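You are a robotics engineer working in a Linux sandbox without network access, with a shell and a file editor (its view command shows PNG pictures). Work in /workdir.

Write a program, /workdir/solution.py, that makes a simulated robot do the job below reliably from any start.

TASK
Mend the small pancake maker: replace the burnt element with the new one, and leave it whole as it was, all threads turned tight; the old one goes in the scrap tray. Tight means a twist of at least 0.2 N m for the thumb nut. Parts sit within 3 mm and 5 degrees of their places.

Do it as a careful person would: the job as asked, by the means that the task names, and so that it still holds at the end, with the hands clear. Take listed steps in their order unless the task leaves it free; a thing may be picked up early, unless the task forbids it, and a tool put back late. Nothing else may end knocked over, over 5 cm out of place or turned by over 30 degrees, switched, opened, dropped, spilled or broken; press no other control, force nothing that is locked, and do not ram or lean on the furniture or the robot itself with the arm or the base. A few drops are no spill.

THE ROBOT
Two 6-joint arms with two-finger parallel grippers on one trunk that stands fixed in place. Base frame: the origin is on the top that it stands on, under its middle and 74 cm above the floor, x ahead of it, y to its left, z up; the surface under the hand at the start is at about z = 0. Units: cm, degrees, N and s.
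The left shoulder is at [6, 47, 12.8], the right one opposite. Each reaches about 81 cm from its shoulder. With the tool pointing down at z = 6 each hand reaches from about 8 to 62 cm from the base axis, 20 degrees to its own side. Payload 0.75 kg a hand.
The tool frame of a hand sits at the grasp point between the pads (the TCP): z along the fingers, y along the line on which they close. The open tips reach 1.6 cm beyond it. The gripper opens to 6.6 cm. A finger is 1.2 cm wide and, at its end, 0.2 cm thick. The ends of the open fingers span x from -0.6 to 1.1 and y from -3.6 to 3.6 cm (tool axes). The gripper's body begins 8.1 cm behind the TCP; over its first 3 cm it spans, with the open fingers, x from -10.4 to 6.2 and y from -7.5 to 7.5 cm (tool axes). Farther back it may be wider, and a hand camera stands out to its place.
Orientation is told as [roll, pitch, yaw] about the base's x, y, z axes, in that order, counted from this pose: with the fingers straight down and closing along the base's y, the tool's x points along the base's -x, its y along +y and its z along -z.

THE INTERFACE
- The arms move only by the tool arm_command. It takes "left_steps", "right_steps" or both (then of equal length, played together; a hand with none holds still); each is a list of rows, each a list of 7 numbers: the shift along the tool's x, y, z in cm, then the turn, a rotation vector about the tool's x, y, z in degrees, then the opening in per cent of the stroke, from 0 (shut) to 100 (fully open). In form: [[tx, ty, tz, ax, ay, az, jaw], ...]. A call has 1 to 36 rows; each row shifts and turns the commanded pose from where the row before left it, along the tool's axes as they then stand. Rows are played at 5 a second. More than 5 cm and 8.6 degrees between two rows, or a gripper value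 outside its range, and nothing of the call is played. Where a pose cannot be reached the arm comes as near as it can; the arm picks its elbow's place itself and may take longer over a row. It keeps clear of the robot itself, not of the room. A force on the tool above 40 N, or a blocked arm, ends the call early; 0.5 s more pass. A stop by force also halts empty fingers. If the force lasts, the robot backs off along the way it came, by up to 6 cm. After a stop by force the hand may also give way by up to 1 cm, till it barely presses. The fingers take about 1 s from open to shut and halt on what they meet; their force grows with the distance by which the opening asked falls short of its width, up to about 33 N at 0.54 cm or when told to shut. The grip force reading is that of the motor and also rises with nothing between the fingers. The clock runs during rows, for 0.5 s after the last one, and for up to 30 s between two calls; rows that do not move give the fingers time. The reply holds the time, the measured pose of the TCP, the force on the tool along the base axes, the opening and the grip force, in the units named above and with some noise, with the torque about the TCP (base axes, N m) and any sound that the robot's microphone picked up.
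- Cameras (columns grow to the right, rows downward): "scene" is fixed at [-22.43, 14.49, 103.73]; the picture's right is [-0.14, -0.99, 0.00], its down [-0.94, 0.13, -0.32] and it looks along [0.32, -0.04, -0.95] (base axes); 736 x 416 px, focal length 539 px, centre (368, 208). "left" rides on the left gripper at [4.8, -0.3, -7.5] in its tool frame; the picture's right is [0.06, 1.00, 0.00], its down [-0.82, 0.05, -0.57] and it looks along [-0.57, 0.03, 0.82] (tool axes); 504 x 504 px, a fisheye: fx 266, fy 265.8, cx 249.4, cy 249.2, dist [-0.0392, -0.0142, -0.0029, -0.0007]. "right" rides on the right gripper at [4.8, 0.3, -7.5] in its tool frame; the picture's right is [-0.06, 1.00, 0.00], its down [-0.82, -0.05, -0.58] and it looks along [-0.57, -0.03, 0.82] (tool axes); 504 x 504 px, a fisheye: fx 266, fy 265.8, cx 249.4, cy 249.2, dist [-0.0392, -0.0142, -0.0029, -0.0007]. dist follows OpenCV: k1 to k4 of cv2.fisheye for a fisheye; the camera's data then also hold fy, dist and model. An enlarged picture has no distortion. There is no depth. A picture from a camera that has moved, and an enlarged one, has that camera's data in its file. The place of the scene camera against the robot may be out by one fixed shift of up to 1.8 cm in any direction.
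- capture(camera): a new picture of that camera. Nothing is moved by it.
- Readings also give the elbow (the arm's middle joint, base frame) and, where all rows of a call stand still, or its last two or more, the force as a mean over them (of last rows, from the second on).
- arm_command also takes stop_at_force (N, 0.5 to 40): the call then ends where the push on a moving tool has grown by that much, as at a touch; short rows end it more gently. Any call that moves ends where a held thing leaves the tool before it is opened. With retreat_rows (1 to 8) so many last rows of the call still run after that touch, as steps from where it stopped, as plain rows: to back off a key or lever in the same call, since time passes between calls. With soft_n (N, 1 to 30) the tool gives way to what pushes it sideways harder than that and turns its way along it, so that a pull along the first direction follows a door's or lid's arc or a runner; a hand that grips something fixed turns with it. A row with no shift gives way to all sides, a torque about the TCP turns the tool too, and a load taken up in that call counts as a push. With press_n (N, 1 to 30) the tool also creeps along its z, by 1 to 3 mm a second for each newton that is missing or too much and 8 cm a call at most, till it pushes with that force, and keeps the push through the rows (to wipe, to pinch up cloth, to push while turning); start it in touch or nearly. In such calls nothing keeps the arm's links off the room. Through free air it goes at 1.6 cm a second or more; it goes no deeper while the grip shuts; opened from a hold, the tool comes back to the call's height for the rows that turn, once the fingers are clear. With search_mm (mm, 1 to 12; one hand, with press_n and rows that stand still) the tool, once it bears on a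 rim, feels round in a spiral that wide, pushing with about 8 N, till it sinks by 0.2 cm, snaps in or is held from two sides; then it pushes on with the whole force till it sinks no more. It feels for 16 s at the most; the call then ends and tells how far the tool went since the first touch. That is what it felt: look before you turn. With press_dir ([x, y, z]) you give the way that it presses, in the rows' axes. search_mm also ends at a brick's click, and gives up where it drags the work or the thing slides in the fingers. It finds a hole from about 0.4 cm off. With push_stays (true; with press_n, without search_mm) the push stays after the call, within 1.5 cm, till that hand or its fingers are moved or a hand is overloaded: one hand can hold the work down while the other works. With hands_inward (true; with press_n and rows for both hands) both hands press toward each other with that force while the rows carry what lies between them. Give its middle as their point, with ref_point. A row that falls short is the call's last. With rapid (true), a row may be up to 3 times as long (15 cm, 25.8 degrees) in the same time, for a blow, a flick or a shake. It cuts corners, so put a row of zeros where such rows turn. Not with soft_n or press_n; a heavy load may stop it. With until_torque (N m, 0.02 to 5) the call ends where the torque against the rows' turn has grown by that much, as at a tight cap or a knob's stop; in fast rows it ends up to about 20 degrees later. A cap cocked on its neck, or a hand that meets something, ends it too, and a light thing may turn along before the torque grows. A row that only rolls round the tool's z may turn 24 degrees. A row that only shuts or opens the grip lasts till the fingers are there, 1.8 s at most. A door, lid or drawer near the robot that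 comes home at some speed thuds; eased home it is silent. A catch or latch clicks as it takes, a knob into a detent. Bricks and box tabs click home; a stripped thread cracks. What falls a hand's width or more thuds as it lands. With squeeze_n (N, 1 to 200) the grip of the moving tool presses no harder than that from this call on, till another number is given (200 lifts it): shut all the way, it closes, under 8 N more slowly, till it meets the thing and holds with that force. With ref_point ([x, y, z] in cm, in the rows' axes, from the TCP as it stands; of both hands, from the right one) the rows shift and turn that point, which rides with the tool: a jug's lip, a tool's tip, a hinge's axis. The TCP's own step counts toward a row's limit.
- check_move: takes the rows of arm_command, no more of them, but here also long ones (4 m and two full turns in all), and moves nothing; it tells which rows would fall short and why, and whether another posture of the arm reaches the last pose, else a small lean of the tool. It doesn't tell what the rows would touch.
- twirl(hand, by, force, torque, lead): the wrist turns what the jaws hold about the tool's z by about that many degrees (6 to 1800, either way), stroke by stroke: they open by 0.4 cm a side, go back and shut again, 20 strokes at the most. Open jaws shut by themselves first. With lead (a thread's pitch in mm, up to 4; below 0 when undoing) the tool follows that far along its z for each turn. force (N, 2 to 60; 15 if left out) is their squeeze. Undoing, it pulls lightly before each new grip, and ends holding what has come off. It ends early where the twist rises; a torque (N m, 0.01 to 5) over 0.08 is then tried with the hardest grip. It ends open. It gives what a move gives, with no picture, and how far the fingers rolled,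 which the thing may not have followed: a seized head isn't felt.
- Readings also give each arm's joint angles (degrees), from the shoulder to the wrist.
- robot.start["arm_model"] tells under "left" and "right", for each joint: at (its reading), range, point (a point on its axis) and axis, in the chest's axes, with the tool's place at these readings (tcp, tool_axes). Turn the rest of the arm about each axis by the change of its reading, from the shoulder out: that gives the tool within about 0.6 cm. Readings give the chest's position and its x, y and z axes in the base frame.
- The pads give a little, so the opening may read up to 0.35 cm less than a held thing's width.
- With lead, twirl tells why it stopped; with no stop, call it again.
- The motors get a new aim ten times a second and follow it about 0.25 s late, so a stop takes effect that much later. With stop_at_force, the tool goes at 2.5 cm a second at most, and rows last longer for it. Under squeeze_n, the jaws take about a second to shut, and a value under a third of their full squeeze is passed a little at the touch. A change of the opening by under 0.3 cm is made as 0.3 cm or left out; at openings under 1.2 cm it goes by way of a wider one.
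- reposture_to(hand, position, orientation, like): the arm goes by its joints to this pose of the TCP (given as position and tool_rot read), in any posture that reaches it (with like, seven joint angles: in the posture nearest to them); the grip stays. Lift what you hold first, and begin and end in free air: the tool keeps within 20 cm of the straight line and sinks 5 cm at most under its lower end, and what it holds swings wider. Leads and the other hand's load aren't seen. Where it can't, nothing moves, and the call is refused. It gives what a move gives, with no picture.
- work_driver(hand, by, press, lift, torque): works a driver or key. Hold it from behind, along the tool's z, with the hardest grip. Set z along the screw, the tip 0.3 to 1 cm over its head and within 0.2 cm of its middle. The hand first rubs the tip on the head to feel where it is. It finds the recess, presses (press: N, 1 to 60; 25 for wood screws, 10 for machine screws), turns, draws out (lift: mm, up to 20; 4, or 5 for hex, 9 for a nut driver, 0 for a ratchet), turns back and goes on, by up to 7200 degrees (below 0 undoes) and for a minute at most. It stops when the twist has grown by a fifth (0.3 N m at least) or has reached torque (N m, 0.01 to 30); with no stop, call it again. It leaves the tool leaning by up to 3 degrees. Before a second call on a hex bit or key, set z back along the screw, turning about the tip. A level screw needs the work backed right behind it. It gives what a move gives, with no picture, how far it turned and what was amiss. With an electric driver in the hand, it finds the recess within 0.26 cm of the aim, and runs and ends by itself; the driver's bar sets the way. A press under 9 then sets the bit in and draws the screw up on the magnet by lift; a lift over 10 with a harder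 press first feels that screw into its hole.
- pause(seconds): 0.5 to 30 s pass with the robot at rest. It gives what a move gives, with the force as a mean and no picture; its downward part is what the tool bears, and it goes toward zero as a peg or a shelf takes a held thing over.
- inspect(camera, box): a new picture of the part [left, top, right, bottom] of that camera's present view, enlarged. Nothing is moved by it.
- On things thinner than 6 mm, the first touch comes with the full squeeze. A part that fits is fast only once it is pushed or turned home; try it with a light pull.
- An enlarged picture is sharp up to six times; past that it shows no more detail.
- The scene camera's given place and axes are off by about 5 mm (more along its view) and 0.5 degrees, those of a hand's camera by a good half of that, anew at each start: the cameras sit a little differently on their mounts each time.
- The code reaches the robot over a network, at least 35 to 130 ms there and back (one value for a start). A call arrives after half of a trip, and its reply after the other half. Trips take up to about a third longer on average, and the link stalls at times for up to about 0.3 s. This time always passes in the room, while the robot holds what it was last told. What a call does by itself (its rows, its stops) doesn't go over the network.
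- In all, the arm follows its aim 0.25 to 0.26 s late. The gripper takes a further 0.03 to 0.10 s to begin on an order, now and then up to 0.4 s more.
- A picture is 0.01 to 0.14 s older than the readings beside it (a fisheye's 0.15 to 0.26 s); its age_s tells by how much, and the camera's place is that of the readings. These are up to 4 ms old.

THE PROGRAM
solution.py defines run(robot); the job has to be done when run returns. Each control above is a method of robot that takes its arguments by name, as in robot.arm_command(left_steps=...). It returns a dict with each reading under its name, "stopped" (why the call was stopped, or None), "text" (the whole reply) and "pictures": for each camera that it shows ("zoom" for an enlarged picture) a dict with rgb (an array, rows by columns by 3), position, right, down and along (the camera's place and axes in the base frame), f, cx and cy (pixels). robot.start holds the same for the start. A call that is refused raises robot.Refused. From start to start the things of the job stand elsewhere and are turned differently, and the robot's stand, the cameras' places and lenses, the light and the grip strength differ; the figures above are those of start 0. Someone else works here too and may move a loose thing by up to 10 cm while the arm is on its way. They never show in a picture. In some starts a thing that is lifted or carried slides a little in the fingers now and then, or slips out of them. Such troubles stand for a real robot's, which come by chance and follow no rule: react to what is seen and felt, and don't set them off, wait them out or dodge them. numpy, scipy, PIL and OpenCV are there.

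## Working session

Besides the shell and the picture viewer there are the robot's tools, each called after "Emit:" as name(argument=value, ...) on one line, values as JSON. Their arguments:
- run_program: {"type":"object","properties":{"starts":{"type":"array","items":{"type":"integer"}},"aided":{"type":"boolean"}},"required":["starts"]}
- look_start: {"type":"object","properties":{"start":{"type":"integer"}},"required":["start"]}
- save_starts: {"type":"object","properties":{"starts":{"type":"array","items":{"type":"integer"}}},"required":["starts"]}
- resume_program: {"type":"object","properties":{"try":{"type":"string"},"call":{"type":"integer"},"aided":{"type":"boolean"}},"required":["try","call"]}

Start 0 reads:
t: 0.0
left_position: [36.56, 20.12, 22.27]
left_tool_rot: [0.6, 0.6, -0.2]
left_ft_force: [-0.2, 0.2, 0.2]
left_moment: [-0.01, 0.01, 0.0]
left_opening: 6.6
left_grip_force: 0.0
left_joint angles: [41.4, 9.9, 0.0, 78.4, 0.0, 92.6, 41.1]
left_elbow: [14.29, 39.69, 41.3]
right_position: [27.09, -9.96, 27.08]
right_tool_rot: [-0.7, 0.4, 0.2]
right_ft_force: [-0.1, -0.2, -0.5]
right_moment: [-0.02, 0.02, -0.01]
right_opening: 6.6
right_grip_force: 0.0
right_joint angles: [60.4, 15.4, 0.0, 61.3, 0.0, 104.1, 60.1]
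right_elbow: [12.79, -35.11, 40.11]
chest position: [-0.01, 0.01, 12.81]
chest axes: [[1.0, 0.0, 0.0], [0.0, 1.0, 0.0], [0.0, 0.0, 1.0]]
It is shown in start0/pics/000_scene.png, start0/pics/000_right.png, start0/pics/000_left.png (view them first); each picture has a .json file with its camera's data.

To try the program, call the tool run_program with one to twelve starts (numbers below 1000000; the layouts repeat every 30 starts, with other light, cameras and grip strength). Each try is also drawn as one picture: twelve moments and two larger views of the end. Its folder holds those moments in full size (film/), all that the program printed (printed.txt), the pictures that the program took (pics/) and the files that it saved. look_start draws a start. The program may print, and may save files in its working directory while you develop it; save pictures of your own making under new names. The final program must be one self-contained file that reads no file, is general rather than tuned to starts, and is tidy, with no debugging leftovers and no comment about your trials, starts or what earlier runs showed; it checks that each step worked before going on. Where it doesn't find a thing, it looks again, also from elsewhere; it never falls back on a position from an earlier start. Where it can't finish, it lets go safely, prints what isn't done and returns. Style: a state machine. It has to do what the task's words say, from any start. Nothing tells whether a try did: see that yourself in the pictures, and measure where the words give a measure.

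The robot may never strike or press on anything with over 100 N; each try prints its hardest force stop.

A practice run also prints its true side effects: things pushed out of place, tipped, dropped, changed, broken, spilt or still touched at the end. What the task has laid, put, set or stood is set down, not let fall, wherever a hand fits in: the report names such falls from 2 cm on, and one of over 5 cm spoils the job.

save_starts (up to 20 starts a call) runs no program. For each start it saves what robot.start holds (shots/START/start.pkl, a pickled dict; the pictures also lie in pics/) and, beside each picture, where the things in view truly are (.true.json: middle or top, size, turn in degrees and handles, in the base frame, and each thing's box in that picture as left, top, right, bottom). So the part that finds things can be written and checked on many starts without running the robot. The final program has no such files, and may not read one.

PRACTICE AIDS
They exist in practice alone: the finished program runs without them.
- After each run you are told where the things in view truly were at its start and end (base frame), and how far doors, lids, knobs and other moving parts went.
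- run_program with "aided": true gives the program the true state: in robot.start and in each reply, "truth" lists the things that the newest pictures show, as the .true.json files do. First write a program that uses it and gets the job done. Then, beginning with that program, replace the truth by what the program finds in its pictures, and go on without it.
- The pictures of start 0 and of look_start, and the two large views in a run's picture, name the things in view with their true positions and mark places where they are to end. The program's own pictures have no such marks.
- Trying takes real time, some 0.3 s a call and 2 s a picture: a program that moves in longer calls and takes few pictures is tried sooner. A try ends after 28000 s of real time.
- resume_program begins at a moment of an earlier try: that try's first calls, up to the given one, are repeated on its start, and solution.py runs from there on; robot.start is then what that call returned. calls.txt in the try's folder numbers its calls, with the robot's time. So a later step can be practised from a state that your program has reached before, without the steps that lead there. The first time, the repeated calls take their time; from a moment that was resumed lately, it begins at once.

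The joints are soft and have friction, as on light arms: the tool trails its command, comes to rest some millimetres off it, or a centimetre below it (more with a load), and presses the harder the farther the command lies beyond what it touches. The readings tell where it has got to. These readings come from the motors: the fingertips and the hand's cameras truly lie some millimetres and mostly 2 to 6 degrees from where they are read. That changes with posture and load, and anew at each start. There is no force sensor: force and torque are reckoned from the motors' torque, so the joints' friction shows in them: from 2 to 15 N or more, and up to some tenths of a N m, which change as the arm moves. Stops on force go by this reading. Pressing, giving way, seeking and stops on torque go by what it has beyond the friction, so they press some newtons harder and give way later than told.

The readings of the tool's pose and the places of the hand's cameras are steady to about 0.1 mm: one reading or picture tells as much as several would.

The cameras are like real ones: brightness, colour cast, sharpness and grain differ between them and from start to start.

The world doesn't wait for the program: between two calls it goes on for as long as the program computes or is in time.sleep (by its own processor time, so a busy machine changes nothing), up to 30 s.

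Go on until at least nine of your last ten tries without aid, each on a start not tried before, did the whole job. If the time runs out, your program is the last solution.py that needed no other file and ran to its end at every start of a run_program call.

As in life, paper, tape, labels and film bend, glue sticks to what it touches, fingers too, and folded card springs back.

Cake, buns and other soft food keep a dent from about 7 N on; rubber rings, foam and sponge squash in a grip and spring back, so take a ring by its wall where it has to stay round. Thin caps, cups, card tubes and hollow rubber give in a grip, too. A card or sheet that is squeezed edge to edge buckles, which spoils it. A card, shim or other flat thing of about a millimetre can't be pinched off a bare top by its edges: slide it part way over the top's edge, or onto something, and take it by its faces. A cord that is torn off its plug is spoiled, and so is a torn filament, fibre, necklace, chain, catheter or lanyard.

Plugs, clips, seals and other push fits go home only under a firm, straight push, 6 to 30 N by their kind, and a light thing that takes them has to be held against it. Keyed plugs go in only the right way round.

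```bash
cd /workdir; ls -laR . | head -50; cat start0/pics/*.json; nproc; free -g; python3 -V
```

```text
.:
total 16
drwxr-xr-x  4 agent agent 4096 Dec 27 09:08 .
drwxr-xr-x 22 root  root  4096 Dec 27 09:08 ..
drwxr-xr-x  2 agent agent 4096 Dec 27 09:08 pics
drwxr-xr-x  3 agent agent 4096 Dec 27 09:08 start0

./pics:
total 8
drwxr-xr-x 2 agent agent 4096 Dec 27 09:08 .
drwxr-xr-x 4 agent agent 4096 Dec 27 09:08 ..

./start0:
total 12
drwxr-xr-x 3 agent agent 4096 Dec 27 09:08 .
drwxr-xr-x 4 agent agent 4096 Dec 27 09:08 ..
drwxr-xr-x 2 agent agent 4096 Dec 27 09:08 pics

./start0/pics:
total 1024
drwxr-xr-x 2 agent agent   4096 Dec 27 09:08 .
drwxr-xr-x 3 agent agent   4096 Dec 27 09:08 ..
-rw-r--r-- 1 agent agent    270 Jan  1  1970 000_left.json
-rw-r--r-- 1 agent agent 336237 Jan  1  1970 000_left.png
-rw-r--r-- 1 agent agent    274 Jan  1  1970 000_right.json
-rw-r--r-- 1 agent agent 305003 Jan  1  1970 000_right.png
-rw-r--r-- 1 agent agent    198 Jan  1  1970 000_scene.json
-rw-r--r-- 1 agent agent 380828 Jan  1  1970 000_scene.png
{"position": [31.71, 19.83, 29.8], "right": [-0.0577, 0.9982, 0.01], "down": [0.8234, 0.042, 0.5659], "along": [0.5645, 0.0409, -0.8244], "f": 266.0, "cx": 249.4, "cy": 249.2, "fy": 265.8, "dist": [-0.0392, -0.0142, -0.0029, -0.0007], "model": "fisheye", "age_s": 0.244}{"position": [22.29, -9.48, 34.59], "right": [0.0538, 0.9985, -0.0134], "down": [0.8208, -0.0365, 0.57], "along": [0.5686, -0.0416, -0.8216], "f": 266.0, "cx": 249.4, "cy": 249.2, "fy": 265.8, "dist": [-0.0392, -0.0142, -0.0029, -0.0007], "model": "fisheye", "age_s": 0.254}{"position": [-22.43, 14.49, 103.73], "right": [-0.1391, -0.9903, 0.0], "down": [-0.9377, 0.1317, -0.3215], "along": [0.3184, -0.0447, -0.9469], "f": 539.3, "cx": 368.0, "cy": 208.0, "age_s": 0.065}2
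               total        used        free      shared  buff/cache   available
Mem:               3           0           3           0           0           3
Swap:              0           0           0
Python 3.13.15
```

View /workdir/start0/pics/000_scene.png

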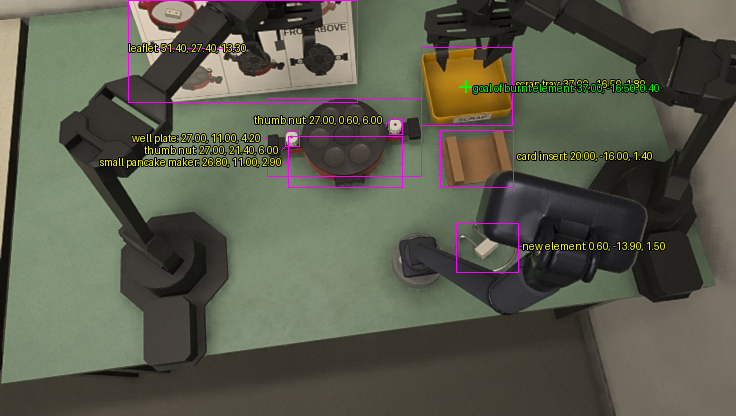

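View /workdir/start0/pics/000_right.png

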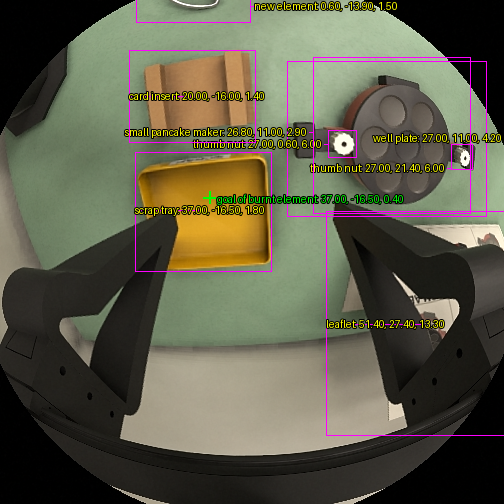

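View /workdir/start0/pics/000_left.png

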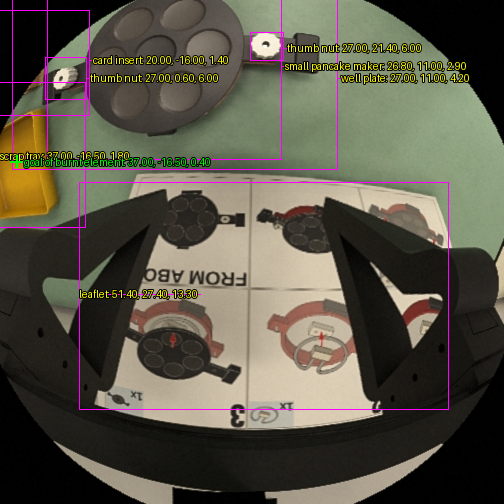

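Emit:
save_starts(starts=[0,1,2,3,4,5,6,7,8,9,10,11,12,13,14,15,16,17,18,19])

```text
shots/0: start.pkl, pics/000_scene.true.json, pics/000_right.true.json, pics/000_left.true.json
shots/1: start.pkl, pics/000_scene.true.json, pics/000_right.true.json, pics/000_left.true.json
shots/2: start.pkl, pics/000_scene.true.json, pics/000_right.true.json, pics/000_left.true.json
shots/3: start.pkl, pics/000_scene.true.json, pics/000_right.true.json, pics/000_left.true.json
shots/4: start.pkl, pics/000_scene.true.json, pics/000_right.true.json, pics/000_left.true.json
shots/5: start.pkl, pics/000_scene.true.json, pics/000_right.true.json, pics/000_left.true.json
shots/6: start.pkl, pics/000_scene.true.json, pics/000_right.true.json, pics/000_left.true.json
shots/7: start.pkl, pics/000_scene.true.json, pics/000_right.true.json, pics/000_left.true.json
shots/8: start.pkl, pics/000_scene.true.json, pics/000_right.true.json, pics/000_left.true.json
shots/9: start.pkl, pics/000_scene.true.json, pics/000_right.true.json, pics/000_left.true.json
shots/10: start.pkl, pics/000_scene.true.json, pics/000_right.true.json, pics/000_left.true.json
shots/11: start.pkl, pics/000_scene.true.json, pics/000_right.true.json, pics/000_left.true.json
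shots/12: start.pkl, pics/000_scene.true.json, pics/000_right.true.json, pics/000_left.true.json
shots/13: start.pkl, pics/000_scene.true.json, pics/000_right.true.json, pics/000_left.true.json
shots/14: start.pkl, pics/000_scene.true.json, pics/000_right.true.json, pics/000_left.true.json
shots/15: start.pkl, pics/000_scene.true.json, pics/000_right.true.json, pics/000_left.true.json
shots/16: start.pkl, pics/000_scene.true.json, pics/000_right.true.json, pics/000_left.true.json
shots/17: start.pkl, pics/000_scene.true.json, pics/000_right.true.json, pics/000_left.true.json
shots/18: start.pkl, pics/000_scene.true.json, pics/000_right.true.json, pics/000_left.true.json
shots/19: start.pkl, pics/000_scene.true.json, pics/000_right.true.json, pics/000_left.true.json
```

Emit:
look_start(start=1)

```text
t: 0.0
left_position: [32.09, 14.64, 26.52]
left_tool_rot: [0.6, 0.4, -0.2]
left_ft_force: [-0.6, -0.2, -0.8]
left_moment: [0.02, 0.0, -0.02]
left_opening: 6.61
left_grip_force: 0.1
left_joint angles: [51.1, 12.6, 0.0, 66.4, -0.1, 101.7, 50.9]
left_elbow: [13.77, 37.39, 40.81]
right_position: [33.46, -11.06, 22.15]
right_tool_rot: [-0.8, 0.6, 0.3]
right_ft_force: [0.6, -0.3, 0.0]
right_moment: [0.03, -0.03, 0.03]
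right_opening: 6.61
right_grip_force: 0.1
right_joint angles: [52.6, 19.8, 0.0, 64.3, 0.0, 96.9, 52.3]
right_elbow: [15.61, -34.5, 38.98]
chest position: [0.02, -0.02, 12.81]
chest axes: [[1.0, 0.0, 0.0], [0.0, 1.0, 0.0], [0.0, 0.0, 1.0]]
pictures: runs/002_start1/pics/000_scene.png, runs/002_start1/pics/000_right.png, runs/002_start1/pics/000_left.png
```

```bash
cd /workdir; cat shots/0/pics/000_scene.true.json; echo; python3 -c "
import pickle
d=pickle.load(open('shots/0/start.pkl','rb'))
for k,v in d.items():
    if k!='pictures': print(k,repr(v))
print({k:{kk:(vv if kk!='rgb' else vv.shape) for kk,vv in v.items()} for k,v in d['pictures'].items()})
"; pip list 2>/dev/null
```

```text
{"time_s": 0.0, "things": [{"name": "well plate", "centre": [27.0, 11.0, 4.2], "size": [31.2, 17.2, 1.8], "yaw": -90.0, "tilt": 0, "foot_top_z": [3.3, 5.1], "box": [267, 98, 421, 176]}, {"name": "new element", "centre": [0.6, -13.9, 1.5], "size": [12.2, 11.7, 2.9], "yaw": -58.0, "tilt": 22, "foot_top_z": [-2.1, 5.0], "box": [456, 223, 518, 272]}, {"name": "thumb nut", "centre": [27.0, 21.4, 6.0], "size": [2.6, 2.6, 2.2], "yaw": -90.0, "tilt": 0, "foot_top_z": [4.9, 7.1], "box": [285, 131, 299, 146]}, {"name": "thumb nut", "centre": [27.0, 0.6, 6.0], "size": [2.6, 2.6, 2.2], "yaw": -90.0, "tilt": 0, "foot_top_z": [4.9, 7.1], "box": [389, 119, 402, 134]}, {"name": "scrap tray", "top": [37.0, -16.5, 0.4], "size": [16.0, 15.0], "yaw": -90.0}, {"name": "leaflet", "centre": [51.4, 27.4, 13.3], "size": [42.0, 19.3, 26.5], "yaw": -91.0, "tilt": 0, "foot_top_z": [0.0, 26.5], "box": [128, 0, 357, 102]}, {"name": "small pancake maker", "centre": [26.8, 11.0, 2.9], "size": [23.4, 18.8, 5.8], "yaw": -90.0, "tilt": 0, "foot_top_z": [0.0, 5.8], "box": [288, 136, 402, 187]}, {"name": "card insert", "centre":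 [20.0, -16.0, 1.4], "size": [14.0, 10.0, 2.7], "yaw": -90.0, "tilt": 0, "foot_top_z": [0.0, 2.7], "box": [440, 130, 513, 187]}, {"name": "scrap tray", "centre": [37.0, -16.5, 1.8], "size": [17.0, 16.0, 3.5], "yaw": -90.0, "tilt": 0, "foot_top_z": [0.0, 3.5], "box": [421, 47, 512, 125]}]}
stopped None
text 't: 0.0\nleft_position: [36.56, 20.12, 22.27]\nleft_tool_rot: [0.6, 0.6, -0.2]\nleft_ft_force: [-0.2, 0.2, 0.2]\nleft_moment: [-0.01, 0.01, 0.0]\nleft_opening: 6.6\nleft_grip_force: 0.0\nleft_joint angles: [41.4, 9.9, 0.0, 78.4, 0.0, 92.6, 41.1]\nleft_elbow: [14.29, 39.69, 41.3]\nright_position: [27.09, -9.96, 27.08]\nright_tool_rot: [-0.7, 0.4, 0.2]\nright_ft_force: [-0.1, -0.2, -0.5]\nright_moment: [-0.02, 0.02, -0.01]\nright_opening: 6.6\nright_grip_force: 0.0\nright_joint angles: [60.4, 15.4, 0.0, 61.3, 0.0, 104.1, 60.1]\nright_elbow: [12.79, -35.11, 40.11]\nchest position: [-0.01, 0.01, 12.81]\nchest axes: [[1.0, 0.0, 0.0], [0.0, 1.0, 0.0], [0.0, 0.0, 1.0]]'
t 0.0
left_position [36.56, 20.12, 22.27]
left_tool_rot [0.6, 0.6, -0.2]
left_ft_force [-0.2, 0.2, 0.2]
left_moment [-0.01, 0.01, 0.0]
left_opening 6.6
left_grip_force 0.0
left_joint angles [41.4, 9.9, 0.0, 78.4, 0.0, 92.6, 41.1]
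left_elbow [14.29, 39.69, 41.3]
right_position [27.09, -9.96, 27.08]
right_tool_rot [-0.7, 0.4, 0.2]
right_ft_force [-0.1, -0.2, -0.5]
right_moment [-0.02, 0.02, -0.01]
right_opening 6.6
right_grip_force 0.0
right_joint angles [60.4, 15.4, 0.0, 61.3, 0.0, 104.1, 60.1]
right_elbow [12.79, -35.11, 40.11]
chest position [-0.01, 0.01, 12.81]
chest axes [[1.0, 0.0, 0.0], [0.0, 1.0, 0.0], [0.0, 0.0, 1.0]]
arm_model {'left': {'at': [41.35, 9.88, 0.0, 78.41, -0.01, 92.62, 41.11], 'range': [[-175.0, 175.0], [-104.0, 70.0], [0.0, 0.0], [2.0, 178.0], [-175.0, 175.0], [-105.0, 126.0], [-175.0, 175.0]], 'point': [[6.0, 47.0, -4.8], [6.0, 47.0, 0.0], [6.0, 47.0, 0.0], [14.27, 39.72, 28.54], [29.27, 26.51, 29.13], [36.78, 19.91, 29.43], [36.65, 20.02, 18.96]], 'axis': [[0.0, 0.0, -1.0], [0.6607, 0.7506, 0.0], [0.0, 0.0, 0.0], [0.6607, 0.7506, 0.0], [-0.7503, 0.6604, -0.0298], [0.6607, 0.7506, 0.0002], [0.0118, -0.0107, 0.9999]], 'slides': [False, False, False, False, False, False, False], 'tcp': [36.55, 20.12, 9.46], 'tool_axes': [[-0.9999, 0.0034, 0.0111], [0.0035, 0.9999, 0.0106], [-0.011, 0.0107, -0.9999]]}, 'right': {'at': [60.36, 15.4, 0.0, 61.3, 0.02, 104.09, 60.07], 'range': [[-175.0, 175.0], [-104.0, 70.0], [0.0, 0.0], [2.0, 178.0], [-175.0, 175.0], [-105.0, 126.0], [-175.0, 175.0]], 'point': [[6.0, -47.0, -4.8], [6.0, -47.0, 0.0], [6.0, -47.0, 0.0], [12.78, -35.09, 27.35], [22.4, -18.17, 31.95], [27.22, -9.71, 34.25], [27.14, -9.84, 23.78]], 'axis': [[0.0, 0.0, 1.0], [-0.8691, 0.4946, 0.0], [0.0, 0.0, 0.0], [-0.8691, 0.4946, 0.0], [0.4813, 0.8458, 0.2302], [-0.8692, 0.4945, 0.0004], [-0.0071, -0.0117, -0.9999]], 'slides': [False, False, False, False, False, False, False], 'tcp': [27.08, -9.95, 14.28], 'tool_axes': [[-1.0, -0.0042, 0.0064], [-0.0043, 0.9999, -0.0117], [-0.0063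, -0.0117, -0.9999]]}}
{'scene': {'position': array([-22.43,  14.49, 103.73]), 'right': array([-0.1391, -0.9903,  0.    ]), 'down': array([-0.9377,  0.1317, -0.3215]), 'along': array([ 0.3184, -0.0447, -0.9469]), 'f': 539.3, 'cx': 368.0, 'cy': 208.0, 'age_s': 0.065, 'rgb': (416, 736, 3)}, 'right': {'position': array([22.29, -9.48, 34.59]), 'right': array([ 0.0538,  0.9985, -0.0134]), 'down': array([ 0.8208, -0.0365,  0.57  ]), 'along': array([ 0.5686, -0.0416, -0.8216]), 'f': 266.0, 'cx': 249.4, 'cy': 249.2, 'fy': 265.8, 'dist': array([-0.0392, -0.0142, -0.0029, -0.0007]), 'model': 'fisheye', 'age_s': 0.254, 'rgb': (504, 504, 3)}, 'left': {'position': array([31.71, 19.83, 29.8 ]), 'right': array([-0.0577,  0.9982,  0.01  ]), 'down': array([0.8234, 0.042 , 0.5659]), 'along': array([ 0.5645,  0.0409, -0.8244]), 'f': 266.0, 'cx': 249.4, 'cy': 249.2, 'fy': 265.8, 'dist': array([-0.0392, -0.0142, -0.0029, -0.0007]), 'model': 'fisheye', 'age_s': 0.244, 'rgb': (504, 504, 3)}}
```

Emit:
save_starts(starts=[20,21,22,23,24,25,26,27,28,29])

```text
shots/20: start.pkl, pics/000_scene.true.json, pics/000_right.true.json, pics/000_left.true.json
shots/21: start.pkl, pics/000_scene.true.json, pics/000_right.true.json, pics/000_left.true.json
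shots/22: start.pkl, pics/000_scene.true.json, pics/000_right.true.json, pics/000_left.true.json
shots/23: start.pkl, pics/000_scene.true.json, pics/000_right.true.json, pics/000_left.true.json
shots/24: start.pkl, pics/000_scene.true.json, pics/000_right.true.json, pics/000_left.true.json
shots/25: start.pkl, pics/000_scene.true.json, pics/000_right.true.json, pics/000_left.true.json
shots/26: start.pkl, pics/000_scene.true.json, pics/000_right.true.json, pics/000_left.true.json
shots/27: start.pkl, pics/000_scene.true.json, pics/000_right.true.json, pics/000_left.true.json
shots/28: start.pkl, pics/000_scene.true.json, pics/000_right.true.json, pics/000_left.true.json
shots/29: start.pkl, pics/000_scene.true.json, pics/000_right.true.json, pics/000_left.true.json
```

View /workdir/runs/002_start1/pics/000_scene.png

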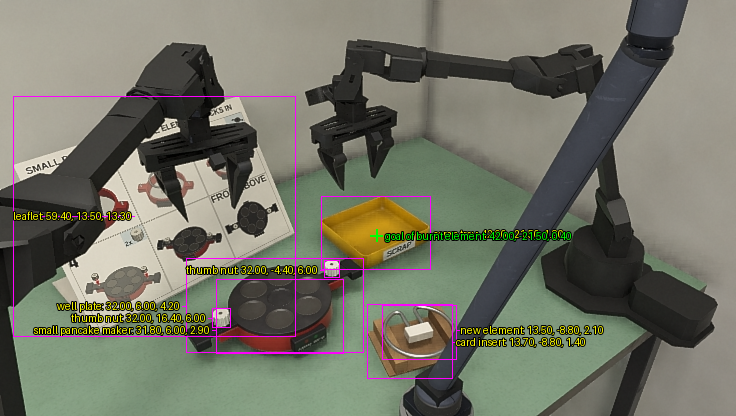

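```bash
cd /workdir; cat > survey.py <<'E'
import json,pickle,numpy as np,cv2
for s in range(30):
    T={}
    for c in ['scene','left','right']:
        for t in json.load(open(f'shots/{s}/pics/000_{c}.true.json'))['things']:
            if 'centre' in t: T[(t['name'],tuple(t['centre']))]=t
    d=pickle.load(open(f'shots/{s}/start.pkl','rb'))
    print(s,'cam',d['pictures']['scene']['position'],d['pictures']['scene']['f'],'L',d['left_position'],'R',d['right_position'], d['arm_model']['left']['point'][1],d['chest position'])
    for k,t in sorted(T.items()):
        print('    ',t['name'],t['centre'],t['size'],t['yaw'],t['tilt'])
for g in range(5):
    ims=[pickle.load(open(f'shots/{s}/start.pkl','rb'))['pictures']['scene']['rgb'] for s in range(g*6,g*6+6)]
    im=np.vstack([np.hstack(ims[i*2:i*2+2]) for i in range(3)])
    cv2.imwrite(f'pics/scenes{g}.png',im[:,:,::-1])
E
python3 survey.py
```

```text
0 cam [-22.43  14.49 103.73] 539.3 L [36.56, 20.12, 22.27] R [27.09, -9.96, 27.08] [6.0, 47.0, 0.0] [-0.01, 0.01, 12.81]
     card insert [20.0, -16.0, 1.4] [14.0, 10.0, 2.7] -90.0 0
     leaflet [51.4, 27.4, 13.3] [42.0, 19.3, 26.5] -91.0 0
     new element [0.6, -13.9, 1.5] [12.2, 11.7, 2.9] -58.0 22
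     scrap tray [37.0, -16.5, 1.8] [17.0, 16.0, 3.5] -90.0 0
     small pancake maker [26.8, 11.0, 2.9] [23.4, 18.8, 5.8] -90.0 0
     thumb nut [27.0, 0.6, 6.0] [2.6, 2.6, 2.2] -90.0 0
     thumb nut [27.0, 21.4, 6.0] [2.6, 2.6, 2.2] -90.0 0
     well plate [27.0, 11.0, 4.2] [31.2, 17.2, 1.8] -90.0 0
1 cam [-35.25  38.8   67.84] 571.5 L [32.09, 14.64, 26.52] R [33.46, -11.06, 22.15] [6.0, 47.0, 0.0] [0.02, -0.02, 12.81]
     card insert [13.7, -8.8, 1.4] [14.0, 10.0, 2.7] -107.0 0
     leaflet [59.4, 13.5, 13.3] [42.0, 19.3, 26.5] -82.0 0
     new element [13.5, -8.8, 2.1] [12.2, 11.7, 2.9] -107.0 0
     scrap tray [42.0, -21.5, 1.8] [17.0, 16.0, 3.5] -90.0 0
     small pancake maker [31.8, 6.0, 2.9] [23.4, 18.8, 5.8] -90.0 0
     thumb nut [32.0, -4.4, 6.0] [2.6, 2.6, 2.2] -90.0 0
     thumb nut [32.0, 16.4, 6.0] [2.6, 2.6, 2.2] -90.0 0
     well plate [32.0, 6.0, 4.2] [31.2, 17.2, 1.8] -90.0 0
2 cam [-21.57 -47.7   82.27] 473.1 L [32.77, 12.99, 22.21] R [31.33, -16.23, 22.32] [6.0, 47.0, 0.0] [0.0, -0.01, 12.79]
     card insert [12.6, -17.8, 1.4] [14.0, 10.0, 2.7] -96.0 0
     leaflet [53.8, 17.6, 13.3] [42.0, 19.3, 26.5] -92.0 0
     new element [4.3, -21.6, 1.5] [12.2, 11.7, 2.9] 81.0 22
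     scrap tray [42.0, -21.5, 1.8] [17.0, 16.0, 3.5] -90.0 0
     small pancake maker [31.8, 6.0, 2.9] [23.4, 18.8, 5.8] -90.0 0
     thumb nut [32.0, -4.4, 6.0] [2.6, 2.6, 2.2] -90.0 0
     thumb nut [32.0, 16.4, 6.0] [2.6, 2.6, 2.2] -90.0 0
     well plate [32.0, 6.0, 4.2] [31.2, 17.2, 1.8] -90.0 0
3 cam [ -7.6   -6.06 107.  ] 448.7 L [28.76, 1.93, 22.06] R [32.54, -26.22, 26.96] [6.0, 47.0, 0.0] [-0.0, 0.0, 12.8]
     card insert [13.1, -19.1, 1.4] [14.0, 10.0, 2.7] -61.0 0
     leaflet [58.5, 12.5, 13.3] [42.0, 19.3, 26.5] -100.0 0
     new element [11.1, -28.5, 1.5] [12.2, 11.7, 2.9] 171.0 22
     scrap tray [42.0, -31.5, 1.8] [17.0, 16.0, 3.5] -90.0 0
     small pancake maker [31.8, -4.0, 2.9] [23.4, 18.8, 5.8] -90.0 0
     thumb nut [32.0, -14.4, 6.0] [2.6, 2.6, 2.2] -90.0 0
     thumb nut [32.0, 6.4, 6.0] [2.6, 2.6, 2.2] -90.0 0
     well plate [32.0, -4.0, 4.2] [31.2, 17.2, 1.8] -90.0 0
4 cam [ -4.39   4.48 107.02] 438.2 L [34.01, 9.01, 22.12] R [26.91, -10.34, 27.42] [6.0, 47.0, 0.0] [0.01, 0.01, 12.8]
     card insert [25.0, -21.0, 1.4] [14.0, 10.0, 2.7] -90.0 0
     leaflet [61.5, 16.7, 13.3] [42.0, 19.3, 26.5] -90.0 0
     new element [7.6, -18.4, 1.5] [12.2, 11.7, 2.9] 153.0 22
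     scrap tray [42.0, -21.5, 1.8] [17.0, 16.0, 3.5] -90.0 0
     small pancake maker [31.8, 6.0, 2.9] [23.4, 18.8, 5.8] -90.0 0
     thumb nut [32.0, -4.4, 6.0] [2.6, 2.6, 2.2] -90.0 0
     thumb nut [32.0, 16.4, 6.0] [2.6, 2.6, 2.2] -90.0 0
     well plate [32.0, 6.0, 4.2] [31.2, 17.2, 1.8] -90.0 0
5 cam [-33.1   36.26  70.96] 571.5 L [32.84, 12.92, 25.9] R [26.7, -10.81, 22.26] [6.0, 47.0, 0.0] [0.0, -0.0, 12.8]
     card insert [12.4, -23.4, 1.4] [14.0, 10.0, 2.7] -73.0 0
     leaflet [51.9, 10.7, 13.3] [42.0, 19.3, 26.5] -83.0 0
     new element [12.2, -23.4, 2.1] [12.2, 11.7, 2.9] -73.0 0
     scrap tray [37.0, -21.5, 1.8] [17.0, 16.0, 3.5] -90.0 0
     small pancake maker [26.8, 6.0, 2.9] [23.4, 18.8, 5.8] -90.0 0
     thumb nut [27.0, -4.4, 6.0] [2.6, 2.6, 2.2] -90.0 0
     thumb nut [27.0, 16.4, 6.0] [2.6, 2.6, 2.2] -90.0 0
     well plate [27.0, 6.0, 4.2] [31.2, 17.2, 1.8] -90.0 0
6 cam [  3.14  23.65 106.99] 571.5 L [32.79, 12.91, 22.14] R [26.2, -12.06, 27.91] [6.0, 47.0, 0.0] [-0.0, 0.01, 12.8]
     card insert [12.1, -14.6, 1.4] [14.0, 10.0, 2.7] -88.0 0
     leaflet [56.0, 21.3, 13.3] [42.0, 19.3, 26.5] -95.0 0
     new element [5.8, -16.4, 1.4] [12.2, 11.7, 2.9] 167.0 17
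     scrap tray [42.0, -21.5, 1.8] [17.0, 16.0, 3.5] -90.0 0
     small pancake maker [31.8, 6.0, 2.9] [23.4, 18.8, 5.8] -90.0 0
     thumb nut [32.0, -4.4, 6.0] [2.6, 2.6, 2.2] -90.0 0
     thumb nut [32.0, 16.4, 6.0] [2.6, 2.6, 2.2] -90.0 0
     well plate [32.0, 6.0, 4.2] [31.2, 17.2, 1.8] -90.0 0
7 cam [-40.45 -41.18  78.08] 516.5 L [33.5, 11.06, 22.17] R [31.67, -15.54, 22.25] [6.0, 47.0, 0.0] [-0.0, -0.01, 12.79]
     card insert [4.6, -23.2, 1.4] [14.0, 10.0, 2.7] -105.0 0
     leaflet [42.9, 18.4, 13.3] [42.0, 19.3, 26.5] -103.0 0
     new element [4.4, -23.1, 2.1] [12.2, 11.7, 2.9] -105.0 0
     scrap tray [27.0, -21.5, 1.8] [17.0, 16.0, 3.5] -90.0 0
     small pancake maker [16.8, 6.0, 2.9] [23.4, 18.8, 5.8] -90.0 0
     thumb nut [17.0, -4.4, 6.0] [2.6, 2.6, 2.2] -90.0 0
     thumb nut [17.0, 16.4, 6.0] [2.6, 2.6, 2.2] -90.0 0
     well plate [17.0, 6.0, 4.2] [31.2, 17.2, 1.8] -90.0 0
8 cam [-43.91 -42.96  63.93] 571.5 L [34.49, 7.25, 22.08] R [38.08, -23.43, 22.31] [6.0, 47.0, 0.0] [-0.0, -0.0, 12.79]
     card insert [16.8, -25.8, 1.4] [14.0, 10.0, 2.7] -91.0 0
     leaflet [52.1, 16.7, 13.3] [42.0, 19.3, 26.5] -102.0 0
     new element [16.5, -25.7, 2.1] [12.2, 11.7, 2.9] -91.0 0
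     scrap tray [37.0, -26.5, 1.8] [17.0, 16.0, 3.5] -90.0 0
     small pancake maker [26.8, 1.0, 2.9] [23.4, 18.8, 5.8] -90.0 0
     thumb nut [27.0, -9.4, 6.0] [2.6, 2.6, 2.2] -90.0 0
     thumb nut [27.0, 11.4, 6.0] [2.6, 2.6, 2.2] -90.0 0
     well plate [27.0, 1.0, 4.2] [31.2, 17.2, 1.8] -90.0 0
9 cam [-24.88  68.18  41.31] 571.5 L [30.41, 17.98, 25.52] R [34.29, -8.23, 22.12] [6.0, 47.0, 0.0] [0.0, -0.01, 12.81]
     card insert [17.9, -18.9, 1.4] [14.0, 10.0, 2.7] -67.0 0
     leaflet [50.6, 15.6, 13.3] [42.0, 19.3, 26.5] -94.0 0
     new element [17.7, -19.0, 2.1] [12.2, 11.7, 2.9] -67.0 0
     scrap tray [37.0, -16.5, 1.8] [17.0, 16.0, 3.5] -90.0 0
     small pancake maker [26.8, 11.0, 2.9] [23.4, 18.8, 5.8] -90.0 0
     thumb nut [27.0, 0.6, 6.0] [2.6, 2.6, 2.2] -90.0 0
     thumb nut [27.0, 21.4, 6.0] [2.6, 2.6, 2.2] -90.0 0
     well plate [27.0, 11.0, 4.2] [31.2, 17.2, 1.8] -90.0 0
10 cam [-27.3   73.18  42.58] 571.5 L [31.5, 15.91, 24.89] R [32.66, -13.32, 27.17] [6.0, 47.0, 0.0] [0.0, 0.01, 12.8]
     card insert [18.1, -15.7, 1.4] [14.0, 10.0, 2.7] -85.0 0
     leaflet [51.9, 21.9, 13.3] [42.0, 19.3, 26.5] -83.0 0
     new element [11.5, -19.5, 1.3] [12.2, 11.7, 2.9] -117.0 20
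     scrap tray [37.0, -16.5, 1.8] [17.0, 16.0, 3.5] -90.0 0
     small pancake maker [26.8, 11.0, 2.9] [23.4, 18.8, 5.8] -90.0 0
     thumb nut [27.0, 0.6, 6.0] [2.6, 2.6, 2.2] -90.0 0
     thumb nut [27.0, 21.4, 6.0] [2.6, 2.6, 2.2] -90.0 0
     well plate [27.0, 11.0, 4.2] [31.2, 17.2, 1.8] -90.0 0
11 cam [-25.73  65.09  75.38] 571.5 L [36.79, 19.69, 22.21] R [33.36, -11.62, 22.17] [6.0, 47.0, 0.0] [-0.0, 0.0, 12.8]
     card insert [9.5, -14.5, 1.4] [14.0, 10.0, 2.7] -85.0 0
     leaflet [44.9, 24.8, 13.3] [42.0, 19.3, 26.5] -92.0 0
     new element [4.9, -22.9, 1.3] [12.2, 11.7, 2.9] -23.0 20
     scrap tray [27.0, -16.5, 1.8] [17.0, 16.0, 3.5] -90.0 0
     small pancake maker [16.8, 11.0, 2.9] [23.4, 18.8, 5.8] -90.0 0
     thumb nut [17.0, 0.6, 6.0] [2.6, 2.6, 2.2] -90.0 0
     thumb nut [17.0, 21.4, 6.0] [2.6, 2.6, 2.2] -90.0 0
     well plate [17.0, 11.0, 4.2] [31.2, 17.2, 1.8] -90.0 0
12 cam [-28.02 -47.06  70.06] 528.0 L [32.87, 12.7, 22.2] R [31.75, -15.25, 22.23] [6.0, 47.0, 0.0] [0.01, -0.01, 12.8]
     card insert [14.8, -12.8, 1.4] [14.0, 10.0, 2.7] -94.0 0
     leaflet [55.2, 21.1, 13.3] [42.0, 19.3, 26.5] -89.0 0
     new element [15.2, -21.9, 1.5] [12.2, 11.7, 2.9] 172.0 22
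     scrap tray [42.0, -21.5, 1.8] [17.0, 16.0, 3.5] -90.0 0
     small pancake maker [31.8, 6.0, 2.9] [23.4, 18.8, 5.8] -90.0 0
     thumb nut [32.0, -4.4, 6.0] [2.6, 2.6, 2.2] -90.0 0
     thumb nut [32.0, 16.4, 6.0] [2.6, 2.6, 2.2] -90.0 0
     well plate [32.0, 6.0, 4.2] [31.2, 17.2, 1.8] -90.0 0
13 cam [-34.33  62.04  58.69] 571.5 L [31.34, 16.3, 28.77] R [33.06, -12.23, 22.19] [6.0, 47.0, 0.0] [-0.01, 0.01, 12.79]
     card insert [7.6, -13.0, 1.4] [14.0, 10.0, 2.7] -89.0 0
     leaflet [49.7, 22.1, 13.3] [42.0, 19.3, 26.5] -84.0 0
     new element [7.3, -13.0, 2.1] [12.2, 11.7, 2.9] -89.0 0
     scrap tray [37.0, -16.5, 1.8] [17.0, 16.0, 3.5] -90.0 0
     small pancake maker [26.8, 11.0, 2.9] [23.4, 18.8, 5.8] -90.0 0
     thumb nut [27.0, 0.6, 6.0] [2.6, 2.6, 2.2] -90.0 0
     thumb nut [27.0, 21.4, 6.0] [2.6, 2.6, 2.2] -90.0 0
     well plate [27.0, 11.0, 4.2] [31.2, 17.2, 1.8] -90.0 0
14 cam [-7.07 48.61 88.45] 571.5 L [30.94, 16.96, 25.84] R [33.88, -9.8, 22.15] [6.0, 47.0, 0.0] [0.01, 0.01, 12.8]
     card insert [18.1, -15.1, 1.4] [14.0, 10.0, 2.7] -118.0 0
     leaflet [50.1, 23.8, 13.3] [42.0, 19.3, 26.5] -84.0 0
     new element [12.3, -22.8, 1.6] [12.2, 11.7, 2.9] -134.0 8
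     scrap tray [37.0, -16.5, 1.8] [17.0, 16.0, 3.5] -90.0 0
     small pancake maker [26.8, 11.0, 2.9] [23.4, 18.8, 5.8] -90.0 0
     thumb nut [27.0, 0.6, 6.0] [2.6, 2.6, 2.2] -90.0 0
     thumb nut [27.0, 21.4, 6.0] [2.6, 2.6, 2.2] -90.0 0
     well plate [27.0, 11.0, 4.2] [31.2, 17.2, 1.8] -90.0 0
15 cam [ -5.51  13.02 106.14] 571.5 L [32.46, 13.7, 22.19] R [34.29, -8.23, 22.13] [6.0, 47.0, 0.0] [0.01, -0.01, 12.82]
     card insert [14.5, -18.5, 1.4] [14.0, 10.0, 2.7] -126.0 0
     leaflet [56.6, 18.5, 13.3] [42.0, 19.3, 26.5] -89.0 0
     new element [8.8, -26.2, 1.6] [12.2, 11.7, 2.9] -137.0 8
     scrap tray [37.0, -16.5, 1.8] [17.0, 16.0, 3.5] -90.0 0
     small pancake maker [26.8, 11.0, 2.9] [23.4, 18.8, 5.8] -90.0 0
     thumb nut [27.0, 0.6, 6.0] [2.6, 2.6, 2.2] -90.0 0
     thumb nut [27.0, 21.4, 6.0] [2.6, 2.6, 2.2] -90.0 0
     well plate [27.0, 11.0, 4.2] [31.2, 17.2, 1.8] -90.0 0
16 cam [-11.22  12.32 136.84] 571.5 L [31.74, 15.28, 22.22] R [32.29, -14.09, 22.22] [6.0, 47.0, 0.0] [-0.01, 0.0, 12.8]
     card insert [17.1, -18.1, 1.4] [14.0, 10.0, 2.7] -65.0 0
     leaflet [54.8, 16.0, 13.3] [42.0, 19.3, 26.5] -97.0 0
     new element [17.8, -27.4, 1.3] [12.2, 11.7, 2.9] -45.0 20
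     scrap tray [37.0, -16.5, 1.8] [17.0, 16.0, 3.5] -90.0 0
     small pancake maker [26.8, 11.0, 2.9] [23.4, 18.8, 5.8] -90.0 0
     thumb nut [27.0, 0.6, 6.0] [2.6, 2.6, 2.2] -90.0 0
     thumb nut [27.0, 21.4, 6.0] [2.6, 2.6, 2.2] -90.0 0
     well plate [27.0, 11.0, 4.2] [31.2, 17.2, 1.8] -90.0 0
17 cam [-23.02 -44.57  77.63] 535.0 L [36.46, 20.38, 22.25] R [33.04, -12.44, 25.91] [6.0, 47.0, 0.0] [0.0, -0.02, 12.81]
     card insert [12.4, -16.1, 1.4] [14.0, 10.0, 2.7] -88.0 0
     leaflet [53.4, 19.2, 13.3] [42.0, 19.3, 26.5] -100.0 0
     new element [12.2, -16.1, 2.1] [12.2, 11.7, 2.9] -88.0 0
     scrap tray [37.0, -16.5, 1.8] [17.0, 16.0, 3.5] -90.0 0
     small pancake maker [26.8, 11.0, 2.9] [23.4, 18.8, 5.8] -90.0 0
     thumb nut [27.0, 0.6, 6.0] [2.6, 2.6, 2.2] -90.0 0
     thumb nut [27.0, 21.4, 6.0] [2.6, 2.6, 2.2] -90.0 0
     well plate [27.0, 11.0, 4.2] [31.2, 17.2, 1.8] -90.0 0
18 cam [ -4.19   3.25 104.42] 571.5 L [38.28, 23.07, 22.24] R [34.0, -9.31, 22.15] [6.0, 47.0, 0.0] [0.03, 0.02, 12.81]
     card insert [20.0, -16.0, 1.4] [14.0, 10.0, 2.7] -90.0 0
     leaflet [51.8, 19.7, 13.3] [42.0, 19.3, 26.5] -84.0 0
     new element [6.7, -22.5, 1.5] [12.2, 11.7, 2.9] -59.0 22
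     scrap tray [37.0, -16.5, 1.8] [17.0, 16.0, 3.5] -90.0 0
     small pancake maker [26.8, 11.0, 2.9] [23.4, 18.8, 5.8] -90.0 0
     thumb nut [27.0, 0.6, 6.0] [2.6, 2.6, 2.2] -90.0 0
     thumb nut [27.0, 21.4, 6.0] [2.6, 2.6, 2.2] -90.0 0
     well plate [27.0, 11.0, 4.2] [31.2, 17.2, 1.8] -90.0 0
19 cam [-31.89 -35.27  85.56] 462.6 L [36.2, 20.73, 22.28] R [34.71, -6.32, 22.07] [6.0, 47.0, 0.0] [-0.0, 0.01, 12.81]
     card insert [-0.5, -15.5, 1.4] [14.0, 10.0, 2.7] -95.0 0
     leaflet [42.1, 26.8, 13.3] [42.0, 19.3, 26.5] -94.0 0
     new element [-0.7, -15.5, 2.1] [12.2, 11.7, 2.9] -95.0 0
     scrap tray [27.0, -16.5, 1.8] [17.0, 16.0, 3.5] -90.0 0
     small pancake maker [16.8, 11.0, 2.9] [23.4, 18.8, 5.8] -90.0 0
     thumb nut [17.0, 0.6, 6.0] [2.6, 2.6, 2.2] -90.0 0
     thumb nut [17.0, 21.4, 6.0] [2.6, 2.6, 2.2] -90.0 0
     well plate [17.0, 11.0, 4.2] [31.2, 17.2, 1.8] -90.0 0
20 cam [-52.3   90.34  77.32] 571.5 L [33.09, 25.59, 27.04] R [33.85, -9.88, 22.14] [6.0, 47.0, 0.0] [-0.01, -0.01, 12.8]
     card insert [7.5, -16.4, 1.4] [14.0, 10.0, 2.7] -97.0 0
     leaflet [38.3, 23.3, 13.3] [42.0, 19.3, 26.5] -92.0 0
     new element [6.2, -18.4, 1.9] [12.2, 11.7, 2.9] 20.0 7
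     scrap tray [27.0, -16.5, 1.8] [17.0, 16.0, 3.5] -90.0 0
     small pancake maker [16.8, 11.0, 2.9] [23.4, 18.8, 5.8] -90.0 0
     thumb nut [17.0, 0.6, 6.0] [2.6, 2.6, 2.2] -90.0 0
     thumb nut [17.0, 21.4, 6.0] [2.6, 2.6, 2.2] -90.0 0
     well plate [17.0, 11.0, 4.2] [31.2, 17.2, 1.8] -90.0 0
21 cam [-45.5   46.3   68.65] 571.5 L [36.06, 20.99, 22.26] R [34.39, -7.8, 22.1] [6.0, 47.0, 0.0] [0.01, -0.01, 12.8]
     card insert [20.0, -16.0, 1.4] [14.0, 10.0, 2.7] -90.0 0
     leaflet [53.6, 18.4, 13.3] [42.0, 19.3, 26.5] -83.0 0
     new element [1.3, -17.5, 1.5] [12.2, 11.7, 2.9] 116.0 22
     scrap tray [37.0, -16.5, 1.8] [17.0, 16.0, 3.5] -90.0 0
     small pancake maker [26.8, 11.0, 2.9] [23.4, 18.8, 5.8] -90.0 0
     thumb nut [27.0, 0.6, 6.0] [2.6, 2.6, 2.2] -90.0 0
     thumb nut [27.0, 21.4, 6.0] [2.6, 2.6, 2.2] -90.0 0
     well plate [27.0, 11.0, 4.2] [31.2, 17.2, 1.8] -90.0 0
22 cam [ -9.79 -39.14  82.31] 454.2 L [34.74, 23.17, 22.29] R [33.52, -10.99, 22.23] [6.0, 47.0, 0.0] [0.0, 0.01, 12.8]
     card insert [16.4, -16.9, 1.4] [14.0, 10.0, 2.7] -78.0 0
     leaflet [48.7, 28.1, 13.3] [42.0, 19.3, 26.5] -88.0 0
     new element [16.2, -17.0, 2.1] [12.2, 11.7, 2.9] -78.0 0
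     scrap tray [37.0, -16.5, 1.8] [17.0, 16.0, 3.5] -90.0 0
     small pancake maker [26.8, 11.0, 2.9] [23.4, 18.8, 5.8] -90.0 0
     thumb nut [27.0, 0.6, 6.0] [2.6, 2.6, 2.2] -90.0 0
     thumb nut [27.0, 21.4, 6.0] [2.6, 2.6, 2.2] -90.0 0
     well plate [27.0, 11.0, 4.2] [31.2, 17.2, 1.8] -90.0 0
23 cam [-22.75 -29.49  89.83] 475.2 L [35.99, 25.79, 26.33] R [34.41, -7.83, 22.12] [6.0, 47.0, 0.0] [0.02, -0.0, 12.8]
     card insert [18.7, -15.8, 1.4] [14.0, 10.0, 2.7] -98.0 0
     leaflet [53.5, 26.9, 13.3] [42.0, 19.3, 26.5] -88.0 0
     new element [9.6, -15.5, 1.5] [12.2, 11.7, 2.9] -18.0 20
     scrap tray [37.0, -16.5, 1.8] [17.0, 16.0, 3.5] -90.0 0
     small pancake maker [26.8, 11.0, 2.9] [23.4, 18.8, 5.8] -90.0 0
     thumb nut [27.0, 0.6, 6.0] [2.6, 2.6, 2.2] -90.0 0
     thumb nut [27.0, 21.4, 6.0] [2.6, 2.6, 2.2] -90.0 0
     well plate [27.0, 11.0, 4.2] [31.2, 17.2, 1.8] -90.0 0
24 cam [ 8.52 89.   36.08] 571.5 L [34.43, 23.63, 25.06] R [27.82, -7.69, 27.74] [6.0, 47.0, 0.0] [-0.0, 0.01, 12.8]
     card insert [18.1, -17.5, 1.4] [14.0, 10.0, 2.7] -106.0 0
     leaflet [52.5, 23.2, 13.3] [42.0, 19.3, 26.5] -91.0 0
     new element [17.9, -17.4, 2.1] [12.2, 11.7, 2.9] -106.0 0
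     scrap tray [37.0, -16.5, 1.8] [17.0, 16.0, 3.5] -90.0 0
     small pancake maker [26.8, 11.0, 2.9] [23.4, 18.8, 5.8] -90.0 0
     thumb nut [27.0, 0.6, 6.0] [2.6, 2.6, 2.2] -90.0 0
     thumb nut [27.0, 21.4, 6.0] [2.6, 2.6, 2.2] -90.0 0
     well plate [27.0, 11.0, 4.2] [31.2, 17.2, 1.8] -90.0 0
25 cam [-45.01  48.25  59.08] 571.5 L [33.58, 10.82, 22.17] R [26.89, -10.39, 27.68] [6.0, 47.0, 0.0] [-0.0, -0.0, 12.79]
     card insert [3.0, -15.2, 1.4] [14.0, 10.0, 2.7] -98.0 0
     leaflet [46.5, 10.8, 13.3] [42.0, 19.3, 26.5] -88.0 0
     new element [2.8, -15.2, 2.1] [12.2, 11.7, 2.9] -98.0 0
     scrap tray [32.0, -21.5, 1.8] [17.0, 16.0, 3.5] -90.0 0
     small pancake maker [21.8, 6.0, 2.9] [23.4, 18.8, 5.8] -90.0 0
     thumb nut [22.0, -4.4, 6.0] [2.6, 2.6, 2.2] -90.0 0
     thumb nut [22.0, 16.4, 6.0] [2.6, 2.6, 2.2] -90.0 0
     well plate [22.0, 6.0, 4.2] [31.2, 17.2, 1.8] -90.0 0
26 cam [-22.49 -46.31  77.47] 489.4 L [37.01, 19.3, 22.22] R [33.41, -11.33, 22.21] [6.0, 47.0, 0.0] [-0.0, 0.01, 12.78]
     card insert [15.1, -15.8, 1.4] [14.0, 10.0, 2.7] -68.0 0
     leaflet [55.4, 23.9, 13.3] [42.0, 19.3, 26.5] -84.0 0
     new element [16.9, -23.9, 1.5] [12.2, 11.7, 2.9] -167.0 22
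     scrap tray [37.0, -16.5, 1.8] [17.0, 16.0, 3.5] -90.0 0
     small pancake maker [26.8, 11.0, 2.9] [23.4, 18.8, 5.8] -90.0 0
     thumb nut [27.0, 0.6, 6.0] [2.6, 2.6, 2.2] -90.0 0
     thumb nut [27.0, 21.4, 6.0] [2.6, 2.6, 2.2] -90.0 0
     well plate [27.0, 11.0, 4.2] [31.2, 17.2, 1.8] -90.0 0
27 cam [  0.44  14.34 107.46] 560.6 L [32.84, 12.82, 22.25] R [33.65, -10.52, 22.18] [6.0, 47.0, 0.0] [0.01, 0.0, 12.8]
     card insert [13.4, -18.2, 1.4] [14.0, 10.0, 2.7] -115.0 0
     leaflet [53.9, 27.1, 13.3] [42.0, 19.3, 26.5] -80.0 0
     new element [8.7, -26.4, 1.6] [12.2, 11.7, 2.9] 34.0 15
     scrap tray [37.0, -16.5, 1.8] [17.0, 16.0, 3.5] -90.0 0
     small pancake maker [26.8, 11.0, 2.9] [23.4, 18.8, 5.8] -90.0 0
     thumb nut [27.0, 0.6, 6.0] [2.6, 2.6, 2.2] -90.0 0
     thumb nut [27.0, 21.4, 6.0] [2.6, 2.6, 2.2] -90.0 0
     well plate [27.0, 11.0, 4.2] [31.2, 17.2, 1.8] -90.0 0
28 cam [-29.07  66.18  62.32] 571.5 L [37.05, 19.17, 22.27] R [34.78, -5.83, 22.07] [6.0, 47.0, 0.0] [0.01, 0.02, 12.79]
     card insert [20.0, -16.0, 1.4] [14.0, 10.0, 2.7] -90.0 0
     leaflet [48.2, 21.6, 13.3] [42.0, 19.3, 26.5] -91.0 0
     new element [6.1, -13.7, 1.5] [12.2, 11.7, 2.9] -176.0 22
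     scrap tray [37.0, -16.5, 1.8] [17.0, 16.0, 3.5] -90.0 0
     small pancake maker [26.8, 11.0, 2.9] [23.4, 18.8, 5.8] -90.0 0
     thumb nut [27.0, 0.6, 6.0] [2.6, 2.6, 2.2] -90.0 0
     thumb nut [27.0, 21.4, 6.0] [2.6, 2.6, 2.2] -90.0 0
     well plate [27.0, 11.0, 4.2] [31.2, 17.2, 1.8] -90.0 0
29 cam [-19.06  38.19  89.32] 571.5 L [30.92, 17.1, 25.74] R [33.55, -10.76, 22.17] [6.0, 47.0, 0.0] [0.0, 0.0, 12.79]
     card insert [20.0, -16.0, 1.4] [14.0, 10.0, 2.7] -90.0 0
     leaflet [54.9, 16.5, 13.3] [42.0, 19.3, 26.5] -83.0 0
     new element [7.2, -25.4, 1.5] [12.2, 11.7, 2.9] -155.0 22
     scrap tray [37.0, -16.5, 1.8] [17.0, 16.0, 3.5] -90.0 0
     small pancake maker [26.8, 11.0, 2.9] [23.4, 18.8, 5.8] -90.0 0
     thumb nut [27.0, 0.6, 6.0] [2.6, 2.6, 2.2] -90.0 0
     thumb nut [27.0, 21.4, 6.0] [2.6, 2.6, 2.2] -90.0 0
     well plate [27.0, 11.0, 4.2] [31.2, 17.2, 1.8] -90.0 0
```

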